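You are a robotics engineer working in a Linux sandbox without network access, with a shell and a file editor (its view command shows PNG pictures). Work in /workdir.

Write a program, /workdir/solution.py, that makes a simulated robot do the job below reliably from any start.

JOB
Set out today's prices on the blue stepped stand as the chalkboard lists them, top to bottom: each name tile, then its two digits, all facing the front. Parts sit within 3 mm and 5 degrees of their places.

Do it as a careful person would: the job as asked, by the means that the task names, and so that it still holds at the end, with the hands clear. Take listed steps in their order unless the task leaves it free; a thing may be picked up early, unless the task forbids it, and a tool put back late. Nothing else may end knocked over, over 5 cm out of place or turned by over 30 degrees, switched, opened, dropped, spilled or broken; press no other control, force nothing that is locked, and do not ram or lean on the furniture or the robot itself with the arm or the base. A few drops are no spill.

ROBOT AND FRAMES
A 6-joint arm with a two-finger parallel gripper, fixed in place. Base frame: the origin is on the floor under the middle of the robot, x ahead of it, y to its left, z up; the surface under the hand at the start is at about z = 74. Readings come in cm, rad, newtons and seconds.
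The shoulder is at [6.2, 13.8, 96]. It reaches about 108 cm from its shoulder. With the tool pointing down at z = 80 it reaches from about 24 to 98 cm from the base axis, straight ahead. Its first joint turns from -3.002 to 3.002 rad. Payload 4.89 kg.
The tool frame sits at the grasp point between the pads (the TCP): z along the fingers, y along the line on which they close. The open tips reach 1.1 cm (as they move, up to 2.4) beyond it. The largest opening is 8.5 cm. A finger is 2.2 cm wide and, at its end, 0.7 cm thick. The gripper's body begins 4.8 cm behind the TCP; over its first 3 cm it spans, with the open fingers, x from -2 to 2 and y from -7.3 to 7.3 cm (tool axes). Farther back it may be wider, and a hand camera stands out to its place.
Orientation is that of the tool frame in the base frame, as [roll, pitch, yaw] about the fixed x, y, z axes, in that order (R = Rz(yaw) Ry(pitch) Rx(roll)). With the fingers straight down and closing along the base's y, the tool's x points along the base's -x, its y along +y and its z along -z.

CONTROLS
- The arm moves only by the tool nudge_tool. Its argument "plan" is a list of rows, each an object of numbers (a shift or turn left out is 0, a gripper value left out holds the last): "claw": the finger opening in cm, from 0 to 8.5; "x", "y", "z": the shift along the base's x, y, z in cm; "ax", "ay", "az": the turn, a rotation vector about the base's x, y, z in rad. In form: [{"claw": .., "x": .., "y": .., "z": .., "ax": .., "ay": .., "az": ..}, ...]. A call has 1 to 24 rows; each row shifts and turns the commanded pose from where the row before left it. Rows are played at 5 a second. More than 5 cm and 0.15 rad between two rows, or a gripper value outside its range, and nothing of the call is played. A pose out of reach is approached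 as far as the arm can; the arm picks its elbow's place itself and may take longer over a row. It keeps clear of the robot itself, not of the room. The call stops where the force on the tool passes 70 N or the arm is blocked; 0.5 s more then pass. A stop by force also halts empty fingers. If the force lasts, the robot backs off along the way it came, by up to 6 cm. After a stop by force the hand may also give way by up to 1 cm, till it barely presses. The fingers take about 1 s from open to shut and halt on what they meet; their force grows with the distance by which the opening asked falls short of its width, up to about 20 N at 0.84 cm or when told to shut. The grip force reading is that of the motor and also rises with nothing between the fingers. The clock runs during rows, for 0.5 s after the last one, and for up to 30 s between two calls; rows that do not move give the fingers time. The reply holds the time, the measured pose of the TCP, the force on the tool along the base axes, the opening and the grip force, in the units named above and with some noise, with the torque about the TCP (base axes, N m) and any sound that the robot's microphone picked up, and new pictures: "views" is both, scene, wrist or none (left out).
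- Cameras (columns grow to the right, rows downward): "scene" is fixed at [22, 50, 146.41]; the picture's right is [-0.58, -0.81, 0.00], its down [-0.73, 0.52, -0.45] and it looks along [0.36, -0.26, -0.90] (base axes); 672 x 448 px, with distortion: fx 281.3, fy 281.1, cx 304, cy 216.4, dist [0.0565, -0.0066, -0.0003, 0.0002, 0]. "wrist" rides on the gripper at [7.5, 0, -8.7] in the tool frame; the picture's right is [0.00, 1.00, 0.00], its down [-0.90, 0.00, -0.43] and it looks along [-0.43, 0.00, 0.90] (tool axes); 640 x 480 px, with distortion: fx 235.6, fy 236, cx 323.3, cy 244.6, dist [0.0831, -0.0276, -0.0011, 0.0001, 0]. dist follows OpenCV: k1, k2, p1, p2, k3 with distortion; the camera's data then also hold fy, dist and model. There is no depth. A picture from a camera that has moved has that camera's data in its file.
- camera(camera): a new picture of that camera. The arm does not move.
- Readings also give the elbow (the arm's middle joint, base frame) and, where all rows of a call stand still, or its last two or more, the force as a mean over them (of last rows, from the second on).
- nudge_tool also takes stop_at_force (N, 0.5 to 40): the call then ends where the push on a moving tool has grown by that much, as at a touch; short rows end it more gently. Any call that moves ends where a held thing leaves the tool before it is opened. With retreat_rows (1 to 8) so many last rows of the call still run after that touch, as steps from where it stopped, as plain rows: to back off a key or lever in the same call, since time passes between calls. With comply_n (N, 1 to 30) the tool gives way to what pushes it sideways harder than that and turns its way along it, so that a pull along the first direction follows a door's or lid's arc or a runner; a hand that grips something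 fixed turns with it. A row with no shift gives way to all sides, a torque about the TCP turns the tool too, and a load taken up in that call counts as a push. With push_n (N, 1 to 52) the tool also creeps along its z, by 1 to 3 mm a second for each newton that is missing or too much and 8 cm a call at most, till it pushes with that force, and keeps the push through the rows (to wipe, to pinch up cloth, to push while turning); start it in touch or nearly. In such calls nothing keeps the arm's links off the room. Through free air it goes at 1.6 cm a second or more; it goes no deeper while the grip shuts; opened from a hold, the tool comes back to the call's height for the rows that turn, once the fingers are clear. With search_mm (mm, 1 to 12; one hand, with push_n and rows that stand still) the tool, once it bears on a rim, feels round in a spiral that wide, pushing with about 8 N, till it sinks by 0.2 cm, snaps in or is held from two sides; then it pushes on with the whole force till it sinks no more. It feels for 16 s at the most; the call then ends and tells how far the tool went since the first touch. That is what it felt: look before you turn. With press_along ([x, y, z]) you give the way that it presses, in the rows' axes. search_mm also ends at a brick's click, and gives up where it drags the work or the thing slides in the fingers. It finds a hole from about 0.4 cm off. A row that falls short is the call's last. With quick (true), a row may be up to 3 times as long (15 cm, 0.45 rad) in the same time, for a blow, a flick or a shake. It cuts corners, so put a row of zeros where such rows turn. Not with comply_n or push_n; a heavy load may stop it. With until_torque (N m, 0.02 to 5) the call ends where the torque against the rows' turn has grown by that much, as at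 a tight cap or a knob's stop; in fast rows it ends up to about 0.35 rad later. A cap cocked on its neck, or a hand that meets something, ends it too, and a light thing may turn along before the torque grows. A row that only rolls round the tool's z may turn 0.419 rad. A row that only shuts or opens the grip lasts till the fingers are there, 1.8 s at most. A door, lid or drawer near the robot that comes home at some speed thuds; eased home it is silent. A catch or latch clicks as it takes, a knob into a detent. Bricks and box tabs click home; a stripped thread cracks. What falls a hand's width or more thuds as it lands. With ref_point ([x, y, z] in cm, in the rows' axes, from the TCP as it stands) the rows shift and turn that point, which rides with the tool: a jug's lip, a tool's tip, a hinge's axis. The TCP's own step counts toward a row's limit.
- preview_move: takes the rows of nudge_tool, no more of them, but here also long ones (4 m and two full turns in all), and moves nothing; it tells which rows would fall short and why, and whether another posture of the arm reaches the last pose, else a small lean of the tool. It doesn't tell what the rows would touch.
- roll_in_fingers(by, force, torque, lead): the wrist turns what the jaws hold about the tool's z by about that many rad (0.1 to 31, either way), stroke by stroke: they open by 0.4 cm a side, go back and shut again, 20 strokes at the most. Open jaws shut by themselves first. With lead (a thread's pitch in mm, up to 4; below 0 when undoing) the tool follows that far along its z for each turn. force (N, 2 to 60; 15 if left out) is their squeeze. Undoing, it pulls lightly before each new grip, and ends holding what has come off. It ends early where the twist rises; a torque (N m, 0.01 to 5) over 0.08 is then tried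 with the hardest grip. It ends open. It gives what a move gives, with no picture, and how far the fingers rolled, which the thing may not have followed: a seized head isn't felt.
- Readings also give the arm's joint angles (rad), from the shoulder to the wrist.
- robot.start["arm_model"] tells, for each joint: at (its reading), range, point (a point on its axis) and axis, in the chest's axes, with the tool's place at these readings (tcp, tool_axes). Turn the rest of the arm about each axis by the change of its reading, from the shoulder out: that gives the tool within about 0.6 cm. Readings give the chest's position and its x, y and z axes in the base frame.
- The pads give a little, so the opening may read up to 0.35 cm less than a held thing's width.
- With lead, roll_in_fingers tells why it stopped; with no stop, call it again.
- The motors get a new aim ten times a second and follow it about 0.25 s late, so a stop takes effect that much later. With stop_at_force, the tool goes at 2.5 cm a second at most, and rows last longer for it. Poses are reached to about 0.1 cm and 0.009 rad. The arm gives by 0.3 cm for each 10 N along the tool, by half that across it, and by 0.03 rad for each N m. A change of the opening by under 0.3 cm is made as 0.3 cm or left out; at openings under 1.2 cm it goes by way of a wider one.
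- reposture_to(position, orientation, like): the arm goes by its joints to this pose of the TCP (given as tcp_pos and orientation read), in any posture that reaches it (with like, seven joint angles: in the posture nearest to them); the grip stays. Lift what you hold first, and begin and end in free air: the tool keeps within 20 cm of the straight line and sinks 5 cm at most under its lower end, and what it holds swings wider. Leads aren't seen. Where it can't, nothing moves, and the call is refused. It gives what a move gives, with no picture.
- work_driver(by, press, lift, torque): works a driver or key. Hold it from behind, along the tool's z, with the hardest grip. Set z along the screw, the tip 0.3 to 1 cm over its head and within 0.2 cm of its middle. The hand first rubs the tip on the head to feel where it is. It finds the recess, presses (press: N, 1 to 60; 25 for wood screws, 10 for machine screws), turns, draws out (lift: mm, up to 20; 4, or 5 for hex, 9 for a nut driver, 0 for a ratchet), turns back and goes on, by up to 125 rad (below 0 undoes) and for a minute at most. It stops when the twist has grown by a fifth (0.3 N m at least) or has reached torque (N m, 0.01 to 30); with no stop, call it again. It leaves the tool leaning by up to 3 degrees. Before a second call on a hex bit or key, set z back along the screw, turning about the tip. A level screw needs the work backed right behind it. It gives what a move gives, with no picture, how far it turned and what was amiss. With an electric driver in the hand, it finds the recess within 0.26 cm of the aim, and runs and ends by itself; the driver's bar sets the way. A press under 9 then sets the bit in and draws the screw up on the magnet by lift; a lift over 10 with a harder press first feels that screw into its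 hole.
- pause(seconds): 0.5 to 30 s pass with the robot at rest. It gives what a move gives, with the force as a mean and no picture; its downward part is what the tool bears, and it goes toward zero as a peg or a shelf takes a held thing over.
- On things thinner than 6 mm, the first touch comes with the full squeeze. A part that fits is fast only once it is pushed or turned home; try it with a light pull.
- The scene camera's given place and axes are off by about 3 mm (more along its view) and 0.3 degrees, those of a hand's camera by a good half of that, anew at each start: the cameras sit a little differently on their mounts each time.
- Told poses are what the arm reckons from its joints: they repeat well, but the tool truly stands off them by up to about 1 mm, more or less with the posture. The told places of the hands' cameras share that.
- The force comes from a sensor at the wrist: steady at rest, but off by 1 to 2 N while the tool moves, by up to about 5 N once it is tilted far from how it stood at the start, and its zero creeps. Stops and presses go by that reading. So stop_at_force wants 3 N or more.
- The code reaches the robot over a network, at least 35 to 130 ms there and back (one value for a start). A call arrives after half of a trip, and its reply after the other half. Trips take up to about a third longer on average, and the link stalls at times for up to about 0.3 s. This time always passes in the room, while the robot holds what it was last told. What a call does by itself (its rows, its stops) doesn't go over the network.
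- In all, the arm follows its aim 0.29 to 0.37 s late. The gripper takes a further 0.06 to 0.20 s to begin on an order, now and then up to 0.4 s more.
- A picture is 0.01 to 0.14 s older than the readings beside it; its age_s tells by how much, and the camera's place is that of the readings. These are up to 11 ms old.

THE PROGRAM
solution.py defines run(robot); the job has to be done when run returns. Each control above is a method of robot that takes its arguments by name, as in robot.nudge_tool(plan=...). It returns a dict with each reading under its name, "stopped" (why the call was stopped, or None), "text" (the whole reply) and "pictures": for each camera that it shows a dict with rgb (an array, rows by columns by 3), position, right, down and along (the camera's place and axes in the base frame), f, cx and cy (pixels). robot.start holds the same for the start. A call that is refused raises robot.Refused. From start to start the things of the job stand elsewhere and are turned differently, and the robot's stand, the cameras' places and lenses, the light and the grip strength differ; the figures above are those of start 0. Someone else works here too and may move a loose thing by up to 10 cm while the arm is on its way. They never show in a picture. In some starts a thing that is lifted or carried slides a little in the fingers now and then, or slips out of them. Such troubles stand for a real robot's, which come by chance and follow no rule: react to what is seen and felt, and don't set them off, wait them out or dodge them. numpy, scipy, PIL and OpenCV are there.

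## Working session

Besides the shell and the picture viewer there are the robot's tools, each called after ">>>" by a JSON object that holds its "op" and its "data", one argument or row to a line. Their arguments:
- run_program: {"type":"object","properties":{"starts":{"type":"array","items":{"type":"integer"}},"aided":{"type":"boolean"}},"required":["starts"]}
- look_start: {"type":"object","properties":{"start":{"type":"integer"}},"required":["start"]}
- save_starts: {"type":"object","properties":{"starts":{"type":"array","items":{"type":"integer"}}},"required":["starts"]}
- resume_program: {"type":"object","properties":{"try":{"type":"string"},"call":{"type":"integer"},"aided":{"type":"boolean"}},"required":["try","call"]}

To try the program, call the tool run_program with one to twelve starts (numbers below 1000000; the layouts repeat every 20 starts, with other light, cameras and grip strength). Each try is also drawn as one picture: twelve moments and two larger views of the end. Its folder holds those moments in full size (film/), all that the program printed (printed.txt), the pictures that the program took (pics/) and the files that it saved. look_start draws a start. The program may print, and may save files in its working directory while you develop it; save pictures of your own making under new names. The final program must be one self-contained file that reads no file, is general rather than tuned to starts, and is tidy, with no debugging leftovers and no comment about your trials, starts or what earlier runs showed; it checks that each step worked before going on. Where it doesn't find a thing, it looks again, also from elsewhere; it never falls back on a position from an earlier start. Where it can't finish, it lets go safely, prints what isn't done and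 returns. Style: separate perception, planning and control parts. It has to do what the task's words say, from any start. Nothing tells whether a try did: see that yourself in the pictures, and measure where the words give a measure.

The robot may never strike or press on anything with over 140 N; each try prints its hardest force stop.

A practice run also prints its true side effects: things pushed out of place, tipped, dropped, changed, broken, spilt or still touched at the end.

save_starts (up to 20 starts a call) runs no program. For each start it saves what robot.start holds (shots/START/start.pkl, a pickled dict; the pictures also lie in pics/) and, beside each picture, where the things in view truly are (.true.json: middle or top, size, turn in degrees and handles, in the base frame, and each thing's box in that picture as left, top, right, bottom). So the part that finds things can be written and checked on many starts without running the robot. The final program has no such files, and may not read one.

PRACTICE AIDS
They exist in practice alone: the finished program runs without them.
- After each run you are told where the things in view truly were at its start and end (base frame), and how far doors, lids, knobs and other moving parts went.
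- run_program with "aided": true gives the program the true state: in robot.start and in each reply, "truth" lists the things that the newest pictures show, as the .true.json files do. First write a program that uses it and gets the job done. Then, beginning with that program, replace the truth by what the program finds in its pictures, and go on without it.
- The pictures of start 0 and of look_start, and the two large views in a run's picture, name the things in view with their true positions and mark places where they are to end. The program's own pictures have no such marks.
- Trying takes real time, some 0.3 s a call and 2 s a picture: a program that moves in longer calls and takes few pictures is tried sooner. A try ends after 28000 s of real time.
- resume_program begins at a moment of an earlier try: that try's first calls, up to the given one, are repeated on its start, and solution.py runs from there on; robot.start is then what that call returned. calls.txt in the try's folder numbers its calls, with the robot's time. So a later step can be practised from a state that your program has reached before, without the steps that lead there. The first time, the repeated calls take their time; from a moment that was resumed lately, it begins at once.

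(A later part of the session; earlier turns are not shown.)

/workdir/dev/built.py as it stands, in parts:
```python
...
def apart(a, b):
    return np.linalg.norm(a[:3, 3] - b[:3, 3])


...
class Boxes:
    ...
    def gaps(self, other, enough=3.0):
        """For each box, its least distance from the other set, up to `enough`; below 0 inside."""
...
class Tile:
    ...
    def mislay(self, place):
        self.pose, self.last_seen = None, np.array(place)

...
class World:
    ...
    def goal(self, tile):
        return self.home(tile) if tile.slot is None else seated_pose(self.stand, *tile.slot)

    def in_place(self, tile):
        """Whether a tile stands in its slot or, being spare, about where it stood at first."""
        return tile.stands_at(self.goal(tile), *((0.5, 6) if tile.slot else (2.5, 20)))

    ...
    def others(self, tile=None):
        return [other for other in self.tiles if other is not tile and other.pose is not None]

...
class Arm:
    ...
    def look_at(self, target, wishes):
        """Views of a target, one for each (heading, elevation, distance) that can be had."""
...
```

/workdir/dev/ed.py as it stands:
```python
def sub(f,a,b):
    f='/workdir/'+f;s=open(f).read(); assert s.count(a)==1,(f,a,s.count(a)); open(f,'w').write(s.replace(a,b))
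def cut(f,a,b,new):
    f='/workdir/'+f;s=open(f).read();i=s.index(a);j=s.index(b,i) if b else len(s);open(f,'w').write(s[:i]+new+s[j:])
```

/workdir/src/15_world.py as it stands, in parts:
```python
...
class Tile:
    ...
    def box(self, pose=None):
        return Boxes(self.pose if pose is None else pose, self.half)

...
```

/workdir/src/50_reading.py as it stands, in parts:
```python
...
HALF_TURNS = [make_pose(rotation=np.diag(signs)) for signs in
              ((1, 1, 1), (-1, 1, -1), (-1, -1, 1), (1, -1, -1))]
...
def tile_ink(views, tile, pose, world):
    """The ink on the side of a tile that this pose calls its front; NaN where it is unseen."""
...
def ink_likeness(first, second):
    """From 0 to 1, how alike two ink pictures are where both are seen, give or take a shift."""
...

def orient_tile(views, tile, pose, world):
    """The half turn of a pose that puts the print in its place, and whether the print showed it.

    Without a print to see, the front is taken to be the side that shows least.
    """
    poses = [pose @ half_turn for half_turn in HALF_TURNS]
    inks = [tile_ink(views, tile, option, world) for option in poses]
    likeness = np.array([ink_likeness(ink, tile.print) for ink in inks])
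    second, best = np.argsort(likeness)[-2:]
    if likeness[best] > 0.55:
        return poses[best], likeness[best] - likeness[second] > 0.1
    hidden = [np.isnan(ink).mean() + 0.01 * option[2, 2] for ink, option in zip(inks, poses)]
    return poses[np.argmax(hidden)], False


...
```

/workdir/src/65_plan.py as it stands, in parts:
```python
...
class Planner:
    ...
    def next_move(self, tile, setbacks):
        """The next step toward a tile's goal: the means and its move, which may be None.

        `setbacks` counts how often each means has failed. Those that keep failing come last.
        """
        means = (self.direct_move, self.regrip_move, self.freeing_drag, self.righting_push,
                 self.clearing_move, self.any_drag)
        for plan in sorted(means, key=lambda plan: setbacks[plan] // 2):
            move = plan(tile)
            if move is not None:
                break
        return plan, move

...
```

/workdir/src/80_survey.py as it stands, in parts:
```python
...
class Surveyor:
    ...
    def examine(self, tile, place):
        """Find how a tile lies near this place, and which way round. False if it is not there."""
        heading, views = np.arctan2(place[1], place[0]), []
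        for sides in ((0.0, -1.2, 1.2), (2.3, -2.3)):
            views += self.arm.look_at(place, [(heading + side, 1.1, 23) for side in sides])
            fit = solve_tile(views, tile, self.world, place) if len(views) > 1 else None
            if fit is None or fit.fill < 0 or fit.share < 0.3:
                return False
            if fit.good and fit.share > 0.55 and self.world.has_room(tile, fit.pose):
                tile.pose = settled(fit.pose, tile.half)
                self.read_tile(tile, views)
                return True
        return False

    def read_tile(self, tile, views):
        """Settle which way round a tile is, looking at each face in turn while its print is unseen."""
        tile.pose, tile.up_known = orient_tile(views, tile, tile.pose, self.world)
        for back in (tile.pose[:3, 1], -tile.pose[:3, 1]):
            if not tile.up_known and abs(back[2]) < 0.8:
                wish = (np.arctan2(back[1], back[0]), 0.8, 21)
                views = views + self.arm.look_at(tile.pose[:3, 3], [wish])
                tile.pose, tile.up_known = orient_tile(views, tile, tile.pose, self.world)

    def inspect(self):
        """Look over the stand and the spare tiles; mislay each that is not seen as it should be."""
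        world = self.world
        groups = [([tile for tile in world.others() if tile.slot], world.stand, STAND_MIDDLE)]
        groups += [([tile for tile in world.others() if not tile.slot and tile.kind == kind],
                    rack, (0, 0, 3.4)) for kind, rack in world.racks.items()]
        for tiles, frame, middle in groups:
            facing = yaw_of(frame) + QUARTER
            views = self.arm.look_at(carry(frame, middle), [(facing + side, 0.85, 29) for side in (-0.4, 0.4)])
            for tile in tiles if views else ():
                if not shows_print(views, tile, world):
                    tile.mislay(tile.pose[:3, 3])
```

```bash
cd /workdir/dev && python - <<'E'
from ed import *
sub('src/50_reading.py','def orient_tile(','''def identify(views, tile, world):
    """The tile that is really where this one is thought to be: itself, unless the print differs."""
    inks = [tile_ink(views, tile, tile.pose @ half_turn, world) for half_turn in HALF_TURNS]
    likeness = {other: max(ink_likeness(ink, other.print) for ink in inks)
                for other in world.tiles if other.kind == tile.kind}
    best = max(likeness.values())
    if best < max(0.85, likeness[tile] + 0.07):
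        return tile
    return min((other for other in likeness if likeness[other] > best - 0.04),
               key=lambda other: 0 if other.pose is None else apart(other.pose, tile.pose))


def orient_tile(''')
sub('src/80_survey.py','''                self.read_tile(tile, views)
                return True
''','''                return self.read_tile(tile, views)
''')
cut('src/80_survey.py','    def read_tile(','    def inspect(','''    def read_tile(self, tile, views):
        """Settle which way round a tile is. False where its print shows it to be another one."""
        world = self.world
        tile.pose, tile.up_known = orient_tile(views, tile, tile.pose, world)
        for back in (tile.pose[:3, 1], -tile.pose[:3, 1]):
            if not tile.up_known and abs(back[2]) < 0.8:
                wish = (np.arctan2(back[1], back[0]), 0.8, 21)
                views = views + self.arm.look_at(tile.pose[:3, 3], [wish])
                tile.pose, tile.up_known = orient_tile(views, tile, tile.pose, world)
        real = identify(views, tile, world)
        if real is not tile:
            pose = tile.pose
            tile.mislay(tile.last_seen)
            real.pose, real.up_known = orient_tile(views, real, pose, world)
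        return real is tile

''')
sub('src/65_plan.py','''        means = (self.direct_move, self.regrip_move, self.freeing_drag, self.righting_push,
''','''        place = tile.box(self.world.goal(tile))
        tile = next((other for other in self.world.others(tile)
                     if not self.world.in_place(other) and other.box().gaps(place)[0] < 0), tile)
        means = (self.direct_move, self.regrip_move, self.freeing_drag, self.righting_push,
''')
sub('src/65_plan.py','''        `setbacks` counts how often each means has failed. Those that keep failing come last.
''','''        A tile that lies in that goal is moved first. `setbacks` counts how often each means has
        failed; those that keep failing come last.
''')
E
sleep 560; cat /tmp/sim1.txt
```

```text
300 name False True dir1.4D found stand [0.8, 10.0, 6.6] up[0.03, -0.77, 0.64] fre found stand [0.6, 9.8, 6.7] up[0.03, -0.75, 0.66] fre found stand [0.4, 9.8, 6.7] up[0.03, -0.77, 0.63] rig found stand [0.2, 9.8, 6.6] up[0.01, -0.78, 0.62] rig found stand [0.3, 9.7, 6.6] up[0.05, -0.73, 0.68] any found stand [0.2, 9.7, 6.6] up[-0.0, -0.82, 0.57] a 275 12 15
399 name False True dir1.4D found name [-6.0, 9.6, 2.0] up[-0.0, -0.88, -0.48] X 13 2 7
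523 digit False True dir1.4D moved-other found digit [2.6, 3.2, 1.9] up[-0.34, 0.94, -0.01] reg5.6 found digit [3.9, 2.9, 1.9] up[-0.38, 0.93, 0.0] reg5.6 reg3.6 dir1.4D found table [-181.6, -438.1, -2.3] up[-0.0, -1.0, 0.0] X 80 368 29
579 name False True dir1.4D found name [-5.7, 9.5, 2.0] up[-0.01, -0.88, -0.48] X 13 2 8
400 drops 324 ok 396 maxf>20 [201, 224, 312, 361, 369, 411, 458, 523] moves [  0 144 145  26  30  24  17   4   3   2   0   1   0   2   1   0   0   0   0   0   1]
```

```bash
cd /workdir; wc -l src/*.py; cat dev/mk.sh; ls runs | tail -20
```

```text
   228 src/10_base.py
   100 src/15_world.py
   241 src/20_views.py
   103 src/30_fixtures.py
   316 src/40_tiles.py
    54 src/45_racks.py
   156 src/50_reading.py
   111 src/60_arm.py
   388 src/65_plan.py
   111 src/70_ctl.py
   224 src/80_survey.py
   217 src/90_job.py
  2249 total
#!/bin/bash
# usage: mk.sh final | mk.sh None | mk.sh "(chance, first row, last row)"
cd /workdir
if [ "$1" = final ]; then cat src/*.py > solution.py; else (cat src/*.py; sed "s/DROPS_HERE/$1/" dev/wrap.py) > solution.py; fi
python -c "import ast;ast.parse(open('solution.py').read())" && python -m pyflakes solution.py 2>/dev/null | head
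006_start0
006_start11
007_start0
008_start1
008_start2
008_start3
008_start4
008_start5
008_start6
009_start0
010_start18
010_start4
010_start6
011_start1
011_start11
011_start13
011_start2
011_start3
011_start5
012_start2
```

```bash
cd /workdir; cat src/10_base.py src/15_world.py
```

```text
"""Set out the chalkboard's prices on the stepped stand.

Lengths are in cm, angles in rad. A pose is a 4x4 matrix. In the frame of a tile, of the stand
and of the board, x runs to the reader's right, y to the back and z up.
"""
from collections import Counter
from dataclasses import dataclass, field, replace
from functools import cache
from itertools import chain, combinations, product

import cv2
import numpy as np
from scipy.ndimage import binary_fill_holes, gaussian_filter, gaussian_filter1d, maximum_filter
from scipy.optimize import linear_sum_assignment
from scipy.spatial.transform import Rotation

# =============================================================================================
# What the things and the hand look like
# =============================================================================================

TABLE_Z = 74.0

TILE_LENGTH = {"name": 10.0, "digit": 3.6}
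TILE_THICK, TILE_HIGH = 1.4, 5.6

# A rack's origin is on the table under its middle.
RACK_LONG, RACK_DEEP, RACK_FLOOR, RACK_HIGH = 25.0, 17.5, 0.6, 1.6
GROOVES, GROOVE_WIDE, RAIL_WIDE = (-7.0, 0.0, 7.0), 1.7, 0.9
RACK_PLACES = {"name": (-6.5, 6.5), "digit": (-9.9, -3.3, 3.3, 9.9)}

# The stand's origin is the middle of the rim of its lowest name slot.
STEPS, STEP_DEEP, STEP_RISE = 5, 4.4, 2.2
STAND_LEFT, STAND_RIGHT, STAND_MIDDLE = -6.3, 18.7, (6.2, 8.8, 4.4)
SLOTS = (("name", 0.0), ("digit", 8.2), ("digit", 12.8))
RIM_OVER_TABLE, RIM_MARGIN, SLOT_DEEP = 3.0, 0.163, 1.4

# The board's origin is the middle of its slate.
SLATE_WIDE, SLATE_HIGH, BOARD_FRAME = 36.0, 30.0, 1.2
BOARD_LEAN, SLATE_OVER_TABLE = np.radians(24.0), 15.85

CAMERA_IN_TOOL = np.array([7.5, 0.0, -8.7])
CAMERA_PITCH = np.radians(25.5)
FULL_OPEN = 8.5


def tip_reach(opening):
    """How far the finger tips stand beyond the TCP."""
    return 2.4 - 1.3 * (max(opening, 0) / FULL_OPEN) ** 2.3


def hand_parts(opening):
    """Corners of the convex pieces of the palm and, after it, the fingers, in the tool frame."""
    pad, tip = opening / 2, tip_reach(opening)
    parts = [box_corners((-2.0, -4.0, -9.0), (2.0, 4.0, -6.4))]
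    for side in (-1, 1):
        finger = box_corners((-1.1, pad, tip - 3.8), (1.1, pad + 1.3, tip))
        joint = box_corners((-1.9, pad, tip - 6.4), (1.9, pad + 1.3, tip - 4.0))
        outer = box_corners((-1.3, pad, tip - 5.9), (1.3, pad + 3.2, tip - 4.6))
        root = box_corners((-1.9, 0.7, -9.0), (1.9, 2.0, -8.0))
        knuckle = box_corners((-0.9, 5.0, -9.5), (0.9, 6.9, -7.5))
        parts += [np.vstack(group) * (1, side, 1) for group in
                  ((finger,), (joint, outer), (joint, root), (outer, knuckle))]
    return parts


# =============================================================================================
# Geometry
# =============================================================================================

X_AXIS, Y_AXIS, Z_AXIS = np.eye(3)


def make_pose(position=(0, 0, 0), rotation=np.eye(3)):
    """One pose or, given stacks of positions or rotations, a stack of them."""
    stack = np.broadcast_shapes(np.shape(position)[:-1], np.shape(rotation)[:-2])
    pose = np.zeros(stack + (4, 4))
    pose[..., :3, :3], pose[..., :3, 3], pose[..., 3, 3] = rotation, position, 1.0
    return pose


def turn(axis, angle):
    return Rotation.from_euler(axis, angle).as_matrix()


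def upright(x, y, z, yaw):
    return make_pose((x, y, z), turn("z", yaw))


def shifted(pose, offset):
    """The pose moved along its own axes."""
    return pose @ make_pose(offset)


def raised(pose, height):
    return make_pose((0, 0, height)) @ pose


def perturbed(pose, change):
    """The pose moved by change[:3] and turned by the vector change[3:], in its own axes."""
    change = np.asarray(change, float)
    return pose @ make_pose(change[..., :3], Rotation.from_rotvec(change[..., 3:]).as_matrix())


def carry(pose, points):
    return np.asarray(points, float) @ pose[:3, :3].T + pose[:3, 3]


def yaw_of(pose):
    return np.arctan2(pose[1, 0], pose[0, 0])


def wrap(angle):
    return (angle + np.pi) % (2 * np.pi) - np.pi


def unit(vectors):
    return vectors / np.maximum(np.linalg.norm(vectors, axis=-1, keepdims=True), 1e-9)


def apart(a, b):
    return np.linalg.norm(a[:3, 3] - b[:3, 3])


def turned(a, b):
    return Rotation.from_matrix(a[:3, :3] @ b[:3, :3].T).magnitude()


def agree(a, b, distance, degrees):
    return apart(a, b) < distance and turned(a, b) < np.radians(degrees)


def lowest_point(poses, half):
    return poses[..., 2, 3] - np.abs(poses[..., 2, :3]) @ half


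def grid(xs, ys, zs):
    return np.stack(np.meshgrid(xs, ys, zs, indexing="ij"), -1).reshape(-1, 3).astype(float)


def box_corners(low, high):
    return grid(*zip(low, high))


def tile_size(kind):
    return np.array([TILE_LENGTH[kind], TILE_THICK, TILE_HIGH])


def slot_rim(step, column):
    """Middle of a slot's rim in the stand's frame; step 0 is the lowest."""
    return np.array([SLOTS[column][1], step * STEP_DEEP, step * STEP_RISE])


def seated_pose(stand, step, column):
    return shifted(stand, slot_rim(step, column) + (0, 0, TILE_HIGH / 2 - SLOT_DEEP))


def slate_pose(board):
    """The slate's own frame: its face is the plane y = 0."""
    return board @ make_pose(rotation=turn("x", -BOARD_LEAN))


def tool_pose(reply):
    return make_pose(reply["tcp_pos"], Rotation.from_euler("xyz", reply["orientation"]).as_matrix())


class Boxes:
    """A set of boxes, each with a pose and half sizes."""

    def __init__(self, poses=(), halves=()):
        self.poses = np.reshape(poses, (-1, 4, 4))
        self.halves = np.reshape(halves, (-1, 3))

    @classmethod
    def spanning(cls, limits):
        """Boxes along the axes, from (low corner, high corner) pairs."""
        limits = np.sort(np.array(limits, float), axis=1)
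        return cls([make_pose(pair.mean(0)) for pair in limits], (limits[:, 1] - limits[:, 0]) / 2)

    def __add__(self, other):
        return Boxes(np.r_[self.poses, other.poses], np.r_[self.halves, other.halves])

    def at(self, poses):
        """The set carried to one pose or, one copy after the other, to several."""
        poses = np.reshape(poses, (-1, 1, 4, 4))
        return Boxes(poses @ self.poses, np.tile(self.halves, (len(poses), 1)))

    def grown(self, margin):
        return Boxes(self.poses, self.halves + margin)

    def near(self, point, reach):
        local = np.einsum("nij,ni->nj", self.poses[:, :3, :3], point - self.poses[:, :3, 3])
        close = np.linalg.norm(np.maximum(np.abs(local) - self.halves, 0), axis=1) < reach
        return Boxes(self.poses[close], self.halves[close])

    def first_hit(self, eye, rays):
        """After how many of its own lengths each ray from `eye` meets a box."""
        hits = np.full(len(rays), np.inf)
        for pose, half in zip(self.poses, self.halves):
            origin, ways = (eye - pose[:3, 3]) @ pose[:3, :3], rays @ pose[:3, :3] + 1e-12
            middle, width = -origin / ways, half / np.abs(ways)
            enter, leave = (middle - width).max(1), (middle + width).min(1)
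            hits = np.where((enter < leave) & (enter > 0), np.minimum(hits, enter), hits)
        return hits

    def gaps(self, other, enough=3.0):
        """For each box, its least distance from the other set, up to `enough`; below 0 inside."""
        offsets = self.poses[None, :, :3, 3] - other.poses[:, None, :3, 3]
        local = np.abs(offsets @ other.poses[:, :3, :3]) - other.halves[:, None]
        rough = np.linalg.norm(np.maximum(local, 0), axis=2)
        theirs, mine = np.nonzero(rough < np.linalg.norm(self.halves, axis=1) + enough)
        a, b = (poses[:, :3, :3].transpose(0, 2, 1) for poses in
                (self.poses[mine], other.poses[theirs]))
        crossed = np.cross(a[:, :, None], b[:, None, :]).reshape(-1, 9, 3)
        axes = np.concatenate([a, b, unit(crossed)], 1)
        spans = sum((np.abs(axes @ sides.transpose(0, 2, 1)) * halves[:, None]).sum(2)
                    for sides, halves in ((a, self.halves[mine]), (b, other.halves[theirs])))
        along = np.abs((axes * offsets[theirs, mine][:, None]).sum(2)) - spans
        along[np.linalg.norm(axes, axis=2) < 0.5] = -np.inf
        gaps = np.full(len(self.poses), float(enough))
        np.minimum.at(gaps, mine, along.max(1, initial=-np.inf))
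        return gaps

    def room(self, poses, obstacles, enough=3.0):
        """The set's least distance from the obstacles when it is at each of these poses."""
        poses = np.reshape(poses, (-1, 4, 4))
        gaps = [self.at(batch).gaps(obstacles, enough)
                for batch in np.array_split(poses, len(poses) // 200 + 1)]
        return np.concatenate(gaps).reshape(len(poses), len(self.poses)).min(1)


# =============================================================================================
# The world as far as it is known
# =============================================================================================

TABLE_BOXES = Boxes.spanning([((-100, -200, TABLE_Z - 50), (250, 200, TABLE_Z))])
STAND_BOXES = Boxes.spanning(
    [((STAND_LEFT, (step - 0.5) * STEP_DEEP, -RIM_OVER_TABLE),
      (STAND_RIGHT, (step + 0.5) * STEP_DEEP, step * STEP_RISE)) for step in range(STEPS)]
    + [((STAND_LEFT - 2.3, 7.7, -RIM_OVER_TABLE), (STAND_RIGHT + 2.3, 9.9, 0.5 - RIM_OVER_TABLE))])
RACK_BOXES = Boxes.spanning(
    [((-RACK_LONG / 2, -RACK_DEEP / 2, 0), (RACK_LONG / 2, RACK_DEEP / 2, RACK_FLOOR))]
    + [((-RACK_LONG / 2, y + side * GROOVE_WIDE / 2, 0),
        (RACK_LONG / 2, y + side * (GROOVE_WIDE / 2 + RAIL_WIDE), RACK_HIGH))
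       for y in GROOVES for side in (-1, 1)])
BOARD_BOXES = (Boxes([shifted(slate_pose(np.eye(4)), (0, 0.3, 0))],
                     [(SLATE_WIDE / 2 + BOARD_FRAME, 1.0, SLATE_HIGH / 2 + BOARD_FRAME)])
               + Boxes.spanning([((x - 0.8, -10.0, -SLATE_OVER_TABLE), (x + 0.8, 10.5, -13.6))
                                 for x in (-11.0, 11.0)]))


@dataclass(eq=False)
class Tile:
    kind: str
    place: np.ndarray               # where it stands at first, in the frame of its rack
    slot: tuple = None              # its step and column on the stand; None for a spare tile
    pose: np.ndarray = None         # None while it is in the hand or mislaid
    last_seen: np.ndarray = None    # where to look for it when it is mislaid
    up_known: bool = True           # False where it may really be upside down
    paint: np.ndarray = None        # how common each colour is on it
    print: np.ndarray = None        # picture of the ink on its face

    @property
    def half(self):
        return tile_size(self.kind) / 2

    def box(self, pose=None):
        return Boxes(self.pose if pose is None else pose, self.half)

    def mislay(self, place):
        self.pose, self.last_seen = None, np.array(place)

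    def stands_at(self, pose, distance=0.5, degrees=6):
        return self.pose is not None and self.up_known and agree(self.pose, pose, distance, degrees)


@dataclass
class World:
    stand: np.ndarray = None
    board: np.ndarray = None
    racks: dict = field(default_factory=dict)
    tiles: list = field(default_factory=list)
    backdrop: np.ndarray = None     # how common each colour is around the tiles

    def home(self, tile):
        return shifted(self.racks[tile.kind], tile.place)

    def goal(self, tile):
        return self.home(tile) if tile.slot is None else seated_pose(self.stand, *tile.slot)

    def in_place(self, tile):
        """Whether a tile stands in its slot or, being spare, about where it stood at first."""
        return tile.stands_at(self.goal(tile), *((0.5, 6) if tile.slot else (2.5, 20)))

    def in_rack(self, kind):
        return [tile for tile in self.tiles if tile.kind == kind and tile.stands_at(self.home(tile))]

    def move_stand(self, pose):
        """Give the stand, and with it the tiles set on it, a new pose."""
        riders = [tile for tile in self.tiles if tile.slot and self.in_place(tile)]
        self.stand = pose
        for tile in riders:
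            tile.pose = self.goal(tile)

    def tile_boxes(self, without=None):
        return sum((other.box() for other in self.others(without)), Boxes())

    def others(self, tile=None):
        return [other for other in self.tiles if other is not tile and other.pose is not None]

    def look_alikes(self, tile):
        return sum((other.box() for other in self.others(tile)
                    if other.kind == tile.kind == "digit"), Boxes())

    def things(self, without=None):
        """All that stands on the table."""
        boxes = RACK_BOXES.at(list(self.racks.values()))
        for shape, pose in ((STAND_BOXES, self.stand), (BOARD_BOXES, self.board)):
            if pose is not None:
                boxes += shape.at(pose)
        return boxes + self.tile_boxes(without)

    def boxes(self, without=None):
        return TABLE_BOXES + self.things(without)

    def has_room(self, tile, pose):
        """Whether a tile can be at this pose, sunk in nothing but a slot."""
        hard = TABLE_BOXES + RACK_BOXES.at(list(self.racks.values())) + self.tile_boxes(tile)
        return tile.box(pose).gaps(hard)[0] > -0.45
```

```bash
cd /workdir; cat src/60_arm.py src/65_plan.py
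```

```text
# =============================================================================================
# Planning: reach
# =============================================================================================

FINGERS_DOWN = np.diag([-1.0, 1.0, -1.0])
LINK_RADIUS = 4.8


def hand_rotation(heading, tilt=0.0, lean=0.0):
    """Fingers down, camera looking toward `heading`; `tilt` raises its gaze, `lean` rolls it."""
    return Rotation.from_euler("ZYX", [heading, -tilt, lean]).as_matrix() @ FINGERS_DOWN


def hand_angles(pose):
    heading, pitch, lean = Rotation.from_matrix(pose[:3, :3] @ FINGERS_DOWN).as_euler("ZYX")
    return np.array([heading, -pitch, lean])


def levelled(pose):
    return make_pose(pose[:3, 3], hand_rotation(hand_angles(pose)[0]))


def view_pose(target, heading, elevation, distance, lift=np.radians(17)):
    """Tool pose whose camera sees `target` from this side, `lift` clear of the fingers' side."""
    gaze = turn("z", heading) @ (np.cos(elevation), 0, -np.sin(elevation))
    rotation = hand_rotation(heading, np.pi / 2 - elevation + lift - CAMERA_PITCH)
    return make_pose(np.asarray(target) - distance * gaze - rotation @ CAMERA_IN_TOOL, rotation)


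class Kinematics:
    """The arm's joints, to tell which poses it reaches in its present kind of posture."""

    def __init__(self, start):
        model = start["arm_model"]
        chest = make_pose(start["chest position"], np.array(start["chest axes"]).T)
        ranges = np.array(model["range"])
        live = ranges[:, 1] > ranges[:, 0]
        self.low, self.high = ranges[live].T
        self.rest = np.array(model["at"])[live]
        self.points = carry(chest, np.array(model["point"])[live])
        self.axes = unit(np.array(model["axis"])[live] @ chest[:3, :3].T)
        self.rest_tool = tool_pose(start)
        self.base = self.points[0, :2]

    def bearing(self, position):
        """The first joint's angle, about, with the tool over this place."""
        def angle(place):
            way = place[:2] - self.base
            return np.arctan2(way[1], way[0]) - np.arcsin(13.0 / max(np.linalg.norm(way), 14.0))
        return self.rest[0] + angle(np.asarray(position)) - angle(self.rest_tool[:3, 3])

    def angles(self, pose):
        """hand_angles, with the heading counted so that the last joint stays in its range."""
        angles = hand_angles(pose)
        bearing = self.bearing(pose[:3, 3])
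        angles[0] = bearing + wrap(angles[0] - bearing)
        return angles

    def forward(self, joints):
        moved, points, axes = np.eye(4), [], []
        turns = Rotation.from_rotvec(self.axes * (joints - self.rest)[:, None]).as_matrix()
        for point, axis, rotation in zip(self.points, self.axes, turns):
            points.append(carry(moved, point))
            axes.append(moved[:3, :3] @ axis)
            moved = moved @ make_pose(point - rotation @ point, rotation)
        return moved @ self.rest_tool, np.array(points), np.array(axes)

    def solve(self, pose):
        """Joint angles for a pose, or None."""
        joints = self.rest.copy()
        joints[0] = self.bearing(pose[:3, 3])
        joints[-1] = joints[0] - self.angles(pose)[0]
        for _ in range(40):
            tool, points, axes = self.forward(joints)
            error = np.r_[(pose[:3, 3] - tool[:3, 3]) / 40,
                          Rotation.from_matrix(pose[:3, :3] @ tool[:3, :3].T).as_rotvec()]
            if np.abs(error).max() < 5e-4:
                return joints
            jacobian = np.c_[np.cross(axes, tool[:3, 3] - points) / 40, axes].T
            step = np.linalg.solve(jacobian.T @ jacobian + 1e-4 * np.eye(6), jacobian.T @ error)
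            joints = np.clip(joints + step * min(1.0, 0.4 / np.abs(step).max()),
                             self.low, self.high)
        return None

    def links(self, pose, margin=0.12):
        """Boxes round the forearm and wrist with the tool at a pose; None if out of reach."""
        joints = self.solve(pose)
        if joints is None or abs(np.sin(joints[4])) < 0.2 + margin:
            return None
        if np.minimum(joints - self.low, self.high - joints).min() < margin:
            return None
        tool, points, axes = self.forward(joints)
        corner = points[4] + axes[4] * ((points[5] - points[4]) @ axes[4])
        ends = np.array([points[2], points[3], points[4], corner, carry(tool, (0, 0, -19.0))])
        ways = np.diff(ends, axis=0)
        along, across = unit(ways), axes[[2, 4, 3, 4]]
        across = unit(across - along * (across * along).sum(1, keepdims=True))
        return Boxes(make_pose(ends[:-1] + ways / 2,
                               np.stack([along, across, np.cross(along, across)], -1)),
                     np.linalg.norm(ways, axis=1)[:, None] * (0.5, 0, 0) + LINK_RADIUS)

    def between(self, first, last, stride=4.6, swing=0.13):
        """Poses from just after `first` up to `last`, evenly spaced."""
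        start, end = self.angles(first), self.angles(last)
        count = int(max(1, np.ceil(apart(first, last) / stride),
                        np.ceil(np.abs(end - start).sum() / swing)))
        return [make_pose(first[:3, 3] + share * (last[:3, 3] - first[:3, 3]),
                          hand_rotation(*(start + share * (end - start))))
                for share in np.arange(1, count + 1) / count]



# =============================================================================================
# Planning: routes, viewpoints and grips
# =============================================================================================

HOVER = 6.0                 # the hand looks at a tile from this far before it takes it
OVER = 3.8                  # a held tile is looked at this far over where it is to go
ROUTE_ROOM, GRIP_ROOM = 2.0, 0.15
MOST_TILT, MOST_TILT_AT_GOAL = np.radians([56, 25])
RELEASE = 0.8               # how far the fingers open to let go
PLAYS = (0.6, 1.0, 1.8)     # by how much the fingers may be wider than a tile as they come
LONGEST_DRAG = 6.0
TOP_GRIP = 3.3              # height of the TCP over the middle of a tile that is held to be set
NEAREST_TO_BASE = 20.0

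# The ways a tile can rest on the table, and how many regrips each is from standing upright.
RESTS = [np.eye(3), turn("y", np.pi / 2), turn("y", -np.pi / 2),
         turn("x", np.pi / 2), turn("x", -np.pi / 2), turn("x", np.pi)]
REGRIPS = {"digit": (0, 1, 1, 1, 1, 2), "name": (0, 1, 1, 2, 2, 2)}


def body_boxes():
    return Boxes.spanning([((-2.0, -4.0, -10.0), (2.0, 4.0, -4.8)),
                           ((-1.3, -6.8, -10.0), (1.3, 6.8, -5.6)),
                           ((-3.8, -3.8, -15.0), (3.8, 3.8, -7.8)),
                           ((3.8, -1.9, -12.8), (10.0, 1.9, -8.0)),
                           ((-6.2, -3.0, -12.8), (-3.8, 3.0, -7.8))])


def finger_boxes(opening, shut=None, parts=1):
    """The fingers in the tool frame, from the pads back, with the room they sweep to `shut`."""
    shut = opening if shut is None else shut
    inner, outer, tip = shut / 2, opening / 2, tip_reach(shut)
    pieces = ((1.1, 0.8, tip - 3.8, tip), (1.9, 1.6, -4.8, tip - 3.8), (1.3, 3.2, -7.0, tip - 4.6))
    return Boxes.spanning([((-wide, side * inner, back), (wide, side * (outer + thick), front))
                           for wide, thick, back, front in pieces[:parts] for side in (-1, 1)])


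def hand_boxes(opening, shut=None):
    return body_boxes() + finger_boxes(opening, shut, parts=3)


def tilt_of(poses):
    return np.arccos(np.clip(-poses[..., 2, 2], -1, 1))


def resting_pose(tile, rest, spot=(0, 0), yaw=0.0):
    return make_pose((*spot[:2], TABLE_Z + np.abs(rest[2]) @ tile.half), turn("z", yaw) @ rest)


@cache
def sample_grips(kind, axis):
    """Tool poses in a tile's frame that close along one of its axes, and how well each holds."""
    half = tile_size(kind) / 2
    first, second = np.delete(np.eye(3), axis, 0)
    angles = np.radians(np.arange(0, 360, 7.5))[:, None]
    ways = np.tile(np.cos(angles) * first + np.sin(angles) * second, (2, 1))
    closing = np.repeat([1, -1], len(angles))[:, None] * np.eye(3)[axis]
    rotations = np.stack([np.cross(closing, ways), closing, ways], -1)[:, None]
    shares = np.linspace(-0.9, 0.9, 13)
    tips = grid(shares, shares, [0]) @ [first, second, first] * half
    grips = make_pose(tips - ways[:, None] * tip_reach(2 * half[axis]), rotations)

    pad = grid(np.linspace(-0.9, 0.9, 5), [0], -np.arange(0.15, 3.7, 0.35))
    points = tips[:, None] + pad @ rotations.swapaxes(2, 3)
    touch = (np.abs(points) < half - 0.1).all(-1)
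    area = touch.mean(-1) * 2.2 * 3.75
    lever = np.linalg.norm((points * touch[..., None]).sum(2), axis=2) / touch.sum(2).clip(1)
    firm = area > 0.9
    firm[firm] = body_boxes().room(grips[firm], Boxes(np.eye(4), half)) > 0.4
    return grips[firm], (np.minimum(area, 3.0) / 3 - 0.06 * half[0] * lever)[firm]


@dataclass
class Move:
    """How to take a tile, and where to stand it."""
    tile: Tile
    grip: np.ndarray            # the tool's pose in the tile's frame
    width: float
    opening: float
    spot: np.ndarray = None     # a pose on the table; None where the tile goes right to its goal

    def target(self, world):
        return world.goal(self.tile) if self.spot is None else self.spot


@dataclass
class Nudge:
    """How to shift a tile that cannot be gripped, with the shut fingers."""
    tile: Tile
    tool: np.ndarray            # the tool's pose in the tile's frame
    shift: np.ndarray
    pressed: bool               # the fingers drag it by its top, else they push at its side


class Planner:
    def __init__(self, kinematics, world):
        self.kinematics, self.world = kinematics, world
        self.random = np.random.default_rng(0)

    def reaches(self, *poses, margin=0.12):
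        """Whether the arm gets to all these poses, its joints `margin` inside their ranges."""
        things = self.world.boxes()
        for pose in poses:
            wrist = carry(pose, (0, 0, -24.0))
            if np.linalg.norm(wrist[:2] - self.kinematics.base) < NEAREST_TO_BASE + 20 * margin:
                return False
            links = self.kinematics.links(pose, margin)
            if links is None or links.gaps(things).min() < 0.5:
                return False
        return True

    def lifted(self, pose, z):
        """The pose at height z at least, drawn toward the robot as far as the reach demands."""
        pose = raised(pose, max(z - pose[2, 3], 0))
        inward = unit(self.kinematics.base - pose[:2, 3])
        for _ in range(8):
            if self.kinematics.links(pose) is not None:
                break
            pose[:2, 3] += 2.0 * inward
        return pose

    def ways_up_the_steps(self, start, goal):
        """Routes that come up to a slot from the stand's front, so not over tiles already set."""
        here, there = carry(np.linalg.inv(self.world.stand), [start[:3, 3], goal[:3, 3]])
        side = np.clip(here[0], STAND_LEFT - 8, STAND_RIGHT + 6)
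        for z in start[2, 3] + np.array([0.0, 2.0]):
            beside, before = (make_pose((*carry(self.world.stand, (x, y, 0))[:2], z), pose[:3, :3])
                              for x, y, pose in ((side, 0.0, start), (there[0], -7.0, goal)))
            for first in ([], [beside]):
                yield [self.lifted(start, z), *first, before, raised(goal, 1.5), goal]

    def ways_over(self, start, goal):
        """Routes that go straight, or ever higher over what lies between."""
        yield [goal]
        for z in max(start[2, 3], goal[2, 3]) + np.array([0.0, 2.0, 5.0, 9.0, 14.0, 20.0]):
            yield [self.lifted(start, z), self.lifted(goal, z), goal]
        for rise, z in product((4.0, 0.0), (100.0, 110.0)):
            first, last = (self.lifted(levelled(pose), z) for pose in (start, goal))
            for middle in ([], [self.kinematics.rest_tool]):
                yield [raised(start, rise), first, *middle, last, raised(goal, rise), goal]

    def route(self, start, goal, shape, to_slot=False):
        """Waypoints that take this shape to the goal clear of things, or None."""
        things = self.world.boxes()
        for wanted in (ROUTE_ROOM, 0.5):
            for waypoints in chain(self.ways_up_the_steps(start, goal) if to_slot else (),
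                                   self.ways_over(start, goal)):
                poses = np.array([start] + [pose for ends in zip([start] + waypoints, waypoints)
                                            for pose in self.kinematics.between(*ends, stride=1.5)])
                room = shape.room(poses, things)
                gone = np.linalg.norm(poses[:, None, :3, 3] - poses[[0, -1], :3, 3], axis=2)
                needed = (room[[0, -1]] + 0.15 * (gone - 3).clip(0)).min(1).clip(None, wanted)
                if (room > needed - 0.1).all() and self.reaches(*poses[:0:-3], margin=0.03):
                    return waypoints
        return None

    def vantage(self, target, heading, elevation, distance, shape):
        """A free tool pose from which the camera sees a target about as wished, or None."""
        changes = grid(np.arange(-0.9, 0.91, 0.15), np.arange(-0.3, 0.76, 0.15), (0, 4, 8))
        things = self.world.boxes()
        for swing, rise, back in changes[np.argsort(np.abs(changes) @ (1, 1.2, 0.06))]:
            pose = view_pose(target, heading + swing, min(elevation + rise, 1.5), distance + back)
            eye = carry(pose, CAMERA_IN_TOOL)
            in_sight = things.first_hit(eye, unit(target - eye)[None])[0] > distance + back - 9
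            if in_sight and shape.room(pose, things, 4.0)[0] > 3.5 and self.reaches(pose):
                return pose
        return None

    def can_come_to(self, tool):
        return self.reaches(tool, shifted(tool, (0, 0, -HOVER)))

    def can_set(self, move):
        """Whether the hand has room to set the tile down as the move says, and to let go."""
        tool = move.target(self.world) @ move.grip
        hand = hand_boxes(move.width + RELEASE, move.width)
        most_tilt = MOST_TILT_AT_GOAL if move.spot is None else MOST_TILT + 0.1
        return (hand.room(tool, self.world.boxes(move.tile))[0] > -0.05
                and tilt_of(tool) < most_tilt and self.reaches(tool, raised(tool, OVER)))

    def next_move(self, tile, setbacks):
        """The next step toward a tile's goal: the means and its move, which may be None.

        A tile that lies in that goal is moved first. `setbacks` counts how often each means has
        failed; those that keep failing come last.
        """
        place = tile.box(self.world.goal(tile))
        tile = next((other for other in self.world.others(tile)
                     if not self.world.in_place(other) and other.box().gaps(place)[0] < 0), tile)
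        means = (self.direct_move, self.regrip_move, self.freeing_drag, self.righting_push,
                 self.clearing_move, self.any_drag)
        for plan in sorted(means, key=lambda plan: setbacks[plan] // 2):
            move = plan(tile)
            if move is not None:
                break
        return plan, move

    def direct_move(self, tile):
        """The move that takes a tile from the top and sets it at its goal."""
        if not tile.up_known or tile.pose[2, 2] < np.cos(MOST_TILT):
            return None
        things = self.world.boxes(tile)
        for along in np.array([0, 0.2, -0.2, 0.4, -0.4]) * tile.half[0]:
            for opening, side in ((3.4, 1), (3.4, -1), (2.4, 1), (2.4, -1)):
                grip = make_pose((along, 0, TOP_GRIP), np.diag([side, -side, -1.0]))
                move, tool = Move(tile, grip, TILE_THICK, opening), tile.pose @ grip
                room = hand_boxes(opening, TILE_THICK).room([tool, shifted(tool, (0, 0, -3))], things)
                if room.min() > GRIP_ROOM and self.can_come_to(tool) and self.can_set(move):
                    return move
        return None

    def grips(self, tile, pose, least_room=GRIP_ROOM, thinning=1):
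        """Sets of grips that have room with the tile at a pose: poses, merits, width, opening."""
        things = self.world.boxes(tile).near(pose[:3, 3], 25.0)
        for axis in np.flatnonzero(2 * tile.half < FULL_OPEN - 1.5):
            width = 2 * tile.half[axis]
            grips, merits = (values[::thinning] for values in sample_grips(tile.kind, axis))
            fits = tilt_of(pose @ grips) < MOST_TILT
            fits[fits] = finger_boxes(width + PLAYS[0], width).room(pose @ grips[fits], things, 0.8) > least_room
            for play in PLAYS:
                grips, merits = grips[fits], merits[fits]
                tools, hand = pose @ grips, hand_boxes(width + play, width)
                room = np.minimum(hand.room(tools, things, 0.8),
                                  hand.room(shifted(tools, (0, 0, -3)), things, 0.8))
                fits = room > least_room
                if fits.any():
                    total = merits + room + 0.5 * play - 0.5 * tilt_of(tools) ** 2
                    yield grips[fits], total[fits], width, width + play

    def ranked_rests(self, tile, grip_sets, haste):
        """Moves and the rests in which they can stand the tile, the best first."""
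        options = []
        for grips, merits, width, opening in grip_sets:
            for rest, regrips in zip(RESTS, REGRIPS[tile.kind]):
                tools = resting_pose(tile, rest) @ grips
                fits = ((tilt_of(tools) < MOST_TILT)
                        & (hand_boxes(opening, width).room(tools, TABLE_BOXES) > GRIP_ROOM))
                scores = (merits - 0.5 * tilt_of(tools) ** 2 - haste * regrips
                          + self.random.normal(0, 0.03, len(grips)))
                options += [(score, Move(tile, grip, width, opening), rest)
                            for score, grip in zip(scores[fits], grips[fits])]
        return [option[1:] for option in sorted(options, key=lambda option: -option[0])]

    def regrip_move(self, tile):
        """A move that stands a tile on the bare table, nearer to upright if it can.

        Where the tile is hemmed in, a sure grip counts most; where it lies free, progress.
        """
        haste = 1.0 + max(tile.box().gaps(self.world.things(tile))[0], 0)
        tried = set()
        for move, rest in self.ranked_rests(tile, self.grips(tile, tile.pose), haste):
            key = (move.grip[:3, :3].tobytes(), rest.tobytes())
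            if key not in tried and self.can_come_to(tile.pose @ move.grip):
                move.spot = self.free_spot(move, rest, tile.pose @ move.grip)
                if move.spot is not None:
                    return move
            tried.add(key)
        return None

    def can_be_gripped(self, tile, pose):
        return any(self.can_come_to(pose @ grip)
                   for grips, merits, _, _ in self.grips(tile, pose, 0.3, thinning=7)
                   for grip in grips[np.argsort(-merits)[:20:4]])

    def clearing_move(self, tile):
        """A move that takes away a neighbour which keeps the fingers from a tile."""
        gaps = [(other.box().gaps(tile.box(), 9.0)[0], other) for other in self.world.others(tile)]
        near = [other for gap, other in sorted(gaps, key=lambda entry: entry[0]) if gap < 6.0]
        barred = [means for means in (Planner.regrip_move, Planner.righting_push,
                                      Planner.freeing_drag) if near and means(self, tile) is None]
        for group in chain(combinations(near, 1), combinations(near[:3], 2)):
            rest = [other for other in self.world.tiles if other not in group]
            planner = Planner(self.kinematics, replace(self.world, tiles=rest))
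            if any(means(planner, tile) for means in barred):
                moves = (self.regrip_move(other) for other in group)
                return next((move for move in moves if move is not None), None)
        return None

    def slides(self, tile):
        """The level directions in which a tile can slide, each with its free length."""
        world, steps = self.world, np.arange(0, 18.0)
        if tile.box().gaps(STAND_BOXES.at(world.stand))[0] < -0.3:
            return
        nearest = min([world.stand, *world.racks.values()], key=lambda pose: apart(pose, tile.pose))
        things = world.boxes(tile)
        for heading in yaw_of(nearest) + ALL_ROUND[::6]:
            direction = turn("z", heading)[:, 0]
            gaps = tile.box().room(make_pose(steps[:, None] * direction), things)
            free = np.cumprod(gaps > min(gaps[0], 0) - 0.25).sum() - 1
            if free >= 2:
                yield direction, free

    def best_nudge(self, tile, tools, merits, shift, pressed):
        """The nudge by the best of these tool poses that has room all the way, or None."""
        passed = [make_pose(share * shift) @ tools for share in (0, 0.25, 0.5, 0.75, 1)]
        things = self.world.boxes(tile).near(tile.pose[:3, 3], 30.0)
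        room = np.min([hand_boxes(0.0).room(poses, things, 1.0)
                       for poses in passed + [shifted(tools, (0, 0, -3))]], 0)
        scores = merits + 2 * room + self.random.normal(0, 0.1, len(tools))
        for index in [index for index in np.argsort(-scores) if room[index] > GRIP_ROOM][:60]:
            if self.can_come_to(tools[index]) and self.can_come_to(passed[-1][index]):
                return Nudge(tile, np.linalg.inv(tile.pose) @ tools[index], shift, pressed)
        return None

    def drag(self, tile, shift):
        """The best way to drag a tile by its top so far along the level, or None."""
        axis = np.abs(tile.pose[2, :3]).argmax()
        up = np.sign(tile.pose[2, axis]) * np.eye(3)[axis]
        normal = tile.pose[:3, :3] @ up
        shares = np.linspace(-0.6, 0.6, 5)
        offsets = grid(shares, shares, [0]) @ np.roll(np.eye(3), -1 - axis, 0) * tile.half
        rotations = np.array([Rotation.from_rotvec(lean * np.cross(Z_AXIS, normal)).as_matrix()
                              @ hand_rotation(heading)
                              for lean in (0, 0.7) for heading in ALL_ROUND[::3]])
        tips = make_pose(carry(tile.pose, offsets + up * tile.half)[:, None], rotations)
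        merits = -0.5 * np.linalg.norm(offsets, axis=1)[:, None] - rotations[:, :, 2] @ normal
        tools = shifted(tips.reshape(-1, 4, 4), (0, 0, -tip_reach(0)))
        return self.best_nudge(tile, tools, merits.ravel(), shift - (shift @ normal) * normal, True)

    def righting_push(self, tile):
        """A push behind the top of a tile that leans steeply, to stand it up; or None."""
        normal = tile.pose[:3, 1] * np.sign(tile.pose[2, 1])
        if not 0.2 < normal[2] < 0.9:
            return None
        frame = upright(*tile.pose[:3, 3], np.arctan2(normal[1], normal[0]))
        back, side, up = np.abs(frame[:3, :3].T @ tile.pose[:3, :3]) @ tile.half
        tips = grid(-back - np.array([1.2, 1.6, 2.0]), np.linspace(-0.7, 0.7, 7) * side,
                    up - np.arange(0.9, 2.5, 0.3))
        rotations = np.array([turn("y", tilt) @ hand_rotation(quarter * np.pi / 2)
                              for tilt in (0, 0.3) for quarter in range(4)])
        tools = (frame @ make_pose(tips[:, None], rotations)).reshape(-1, 4, 4)
        tools, tips = shifted(tools, (0, 0, -tip_reach(0))), np.repeat(tips, len(rotations), 0)
        run_up = hand_boxes(0.0).room(tools, tile.box())
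        merits = -np.abs(tips[:, 1]) / side - tips[:, 2] - run_up
        lean = np.arcsin(normal[2])
        length = np.hypot(back, up) * 1.7
        shift = frame[:3, :3] @ (0.4 + length * np.sin(lean), 0, length * (1 - np.cos(lean)))
        return self.best_nudge(tile, tools[run_up > 0.25], merits[run_up > 0.25], shift, False)

    def freeing_drag(self, tile):
        """A drag toward the nearest place where a tile can be gripped."""
        slides = list(self.slides(tile))
        for length in (2, 4, 6, 9, 13, 17):
            for direction, free in slides:
                pose = make_pose(length * direction) @ tile.pose
                if length <= free and self.can_be_gripped(tile, pose):
                    drag = self.drag(tile, min(length + 0.7, free, LONGEST_DRAG) * direction)
                    if drag is not None:
                        return drag
        return None

    def any_drag(self, tile):
        """A drag that at least makes a tile lie in another way."""
        shifts = [min(free, 4.0) * direction for direction, free in self.slides(tile)]
        shifts = shifts or [2.0 * turn("z", heading)[:, 0] for heading in ALL_ROUND[::9]]
        drags = (self.drag(tile, shift) for shift in self.random.permutation(shifts))
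        return next((drag for drag in drags if drag is not None), None)

    def parking_spot(self, move, tool):
        """Where to stand a tile that is already in the hand, or None."""
        held = (move.grip[None], np.zeros(1), move.width, move.width + RELEASE)
        spots = (self.free_spot(move, rest, tool)
                 for _, rest in self.ranked_rests(move.tile, [held], 3.0))
        return next((spot for spot in spots if spot is not None), None)

    def free_spot(self, move, rest, tool):
        """A pose on the bare table before the stand for a tile held so, in this rest; or None."""
        tile = move.tile
        places = carry(self.world.stand, grid(np.arange(-14, 27, 5), (-11, -14, -17), [0]))
        spots = np.array([resting_pose(tile, rest, place, yaw)
                          for place in places for yaw in ALL_ROUND[::4]])
        tools = spots @ move.grip
        things = self.world.things(tile)
        around = tile.box(np.eye(4)).room(spots, things, 10.0)
        swing = Rotation.from_matrix(tools[:, :3, :3] @ tool[:3, :3].T).magnitude()
        # The next grip is easiest where it closes along the line from the robot to the tile.
        closing = 1 if abs(rest[2, 1]) < 0.5 else 0 if tile.kind == "digit" else 2
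        radial = (spots[:, :2, closing] * unit(spots[:, :2, 3])).sum(1)
        scores = (0.3 * around + np.abs(radial) + 0.3 * radial - 0.3 * swing
                  + self.random.normal(0, 0.1, len(spots))
                  - 0.03 * np.linalg.norm(tools[:, :3, 3] - tool[:3, 3], axis=1))
        fits = (around > 4.0) & (hand_boxes(move.opening).room(tools, things) > ROUTE_ROOM)
        for index in [index for index in np.argsort(-scores) if fits[index]][:60]:
            if self.can_come_to(tools[index]) and self.reaches(raised(tools[index], OVER)):
                return spots[index]
        return None
```

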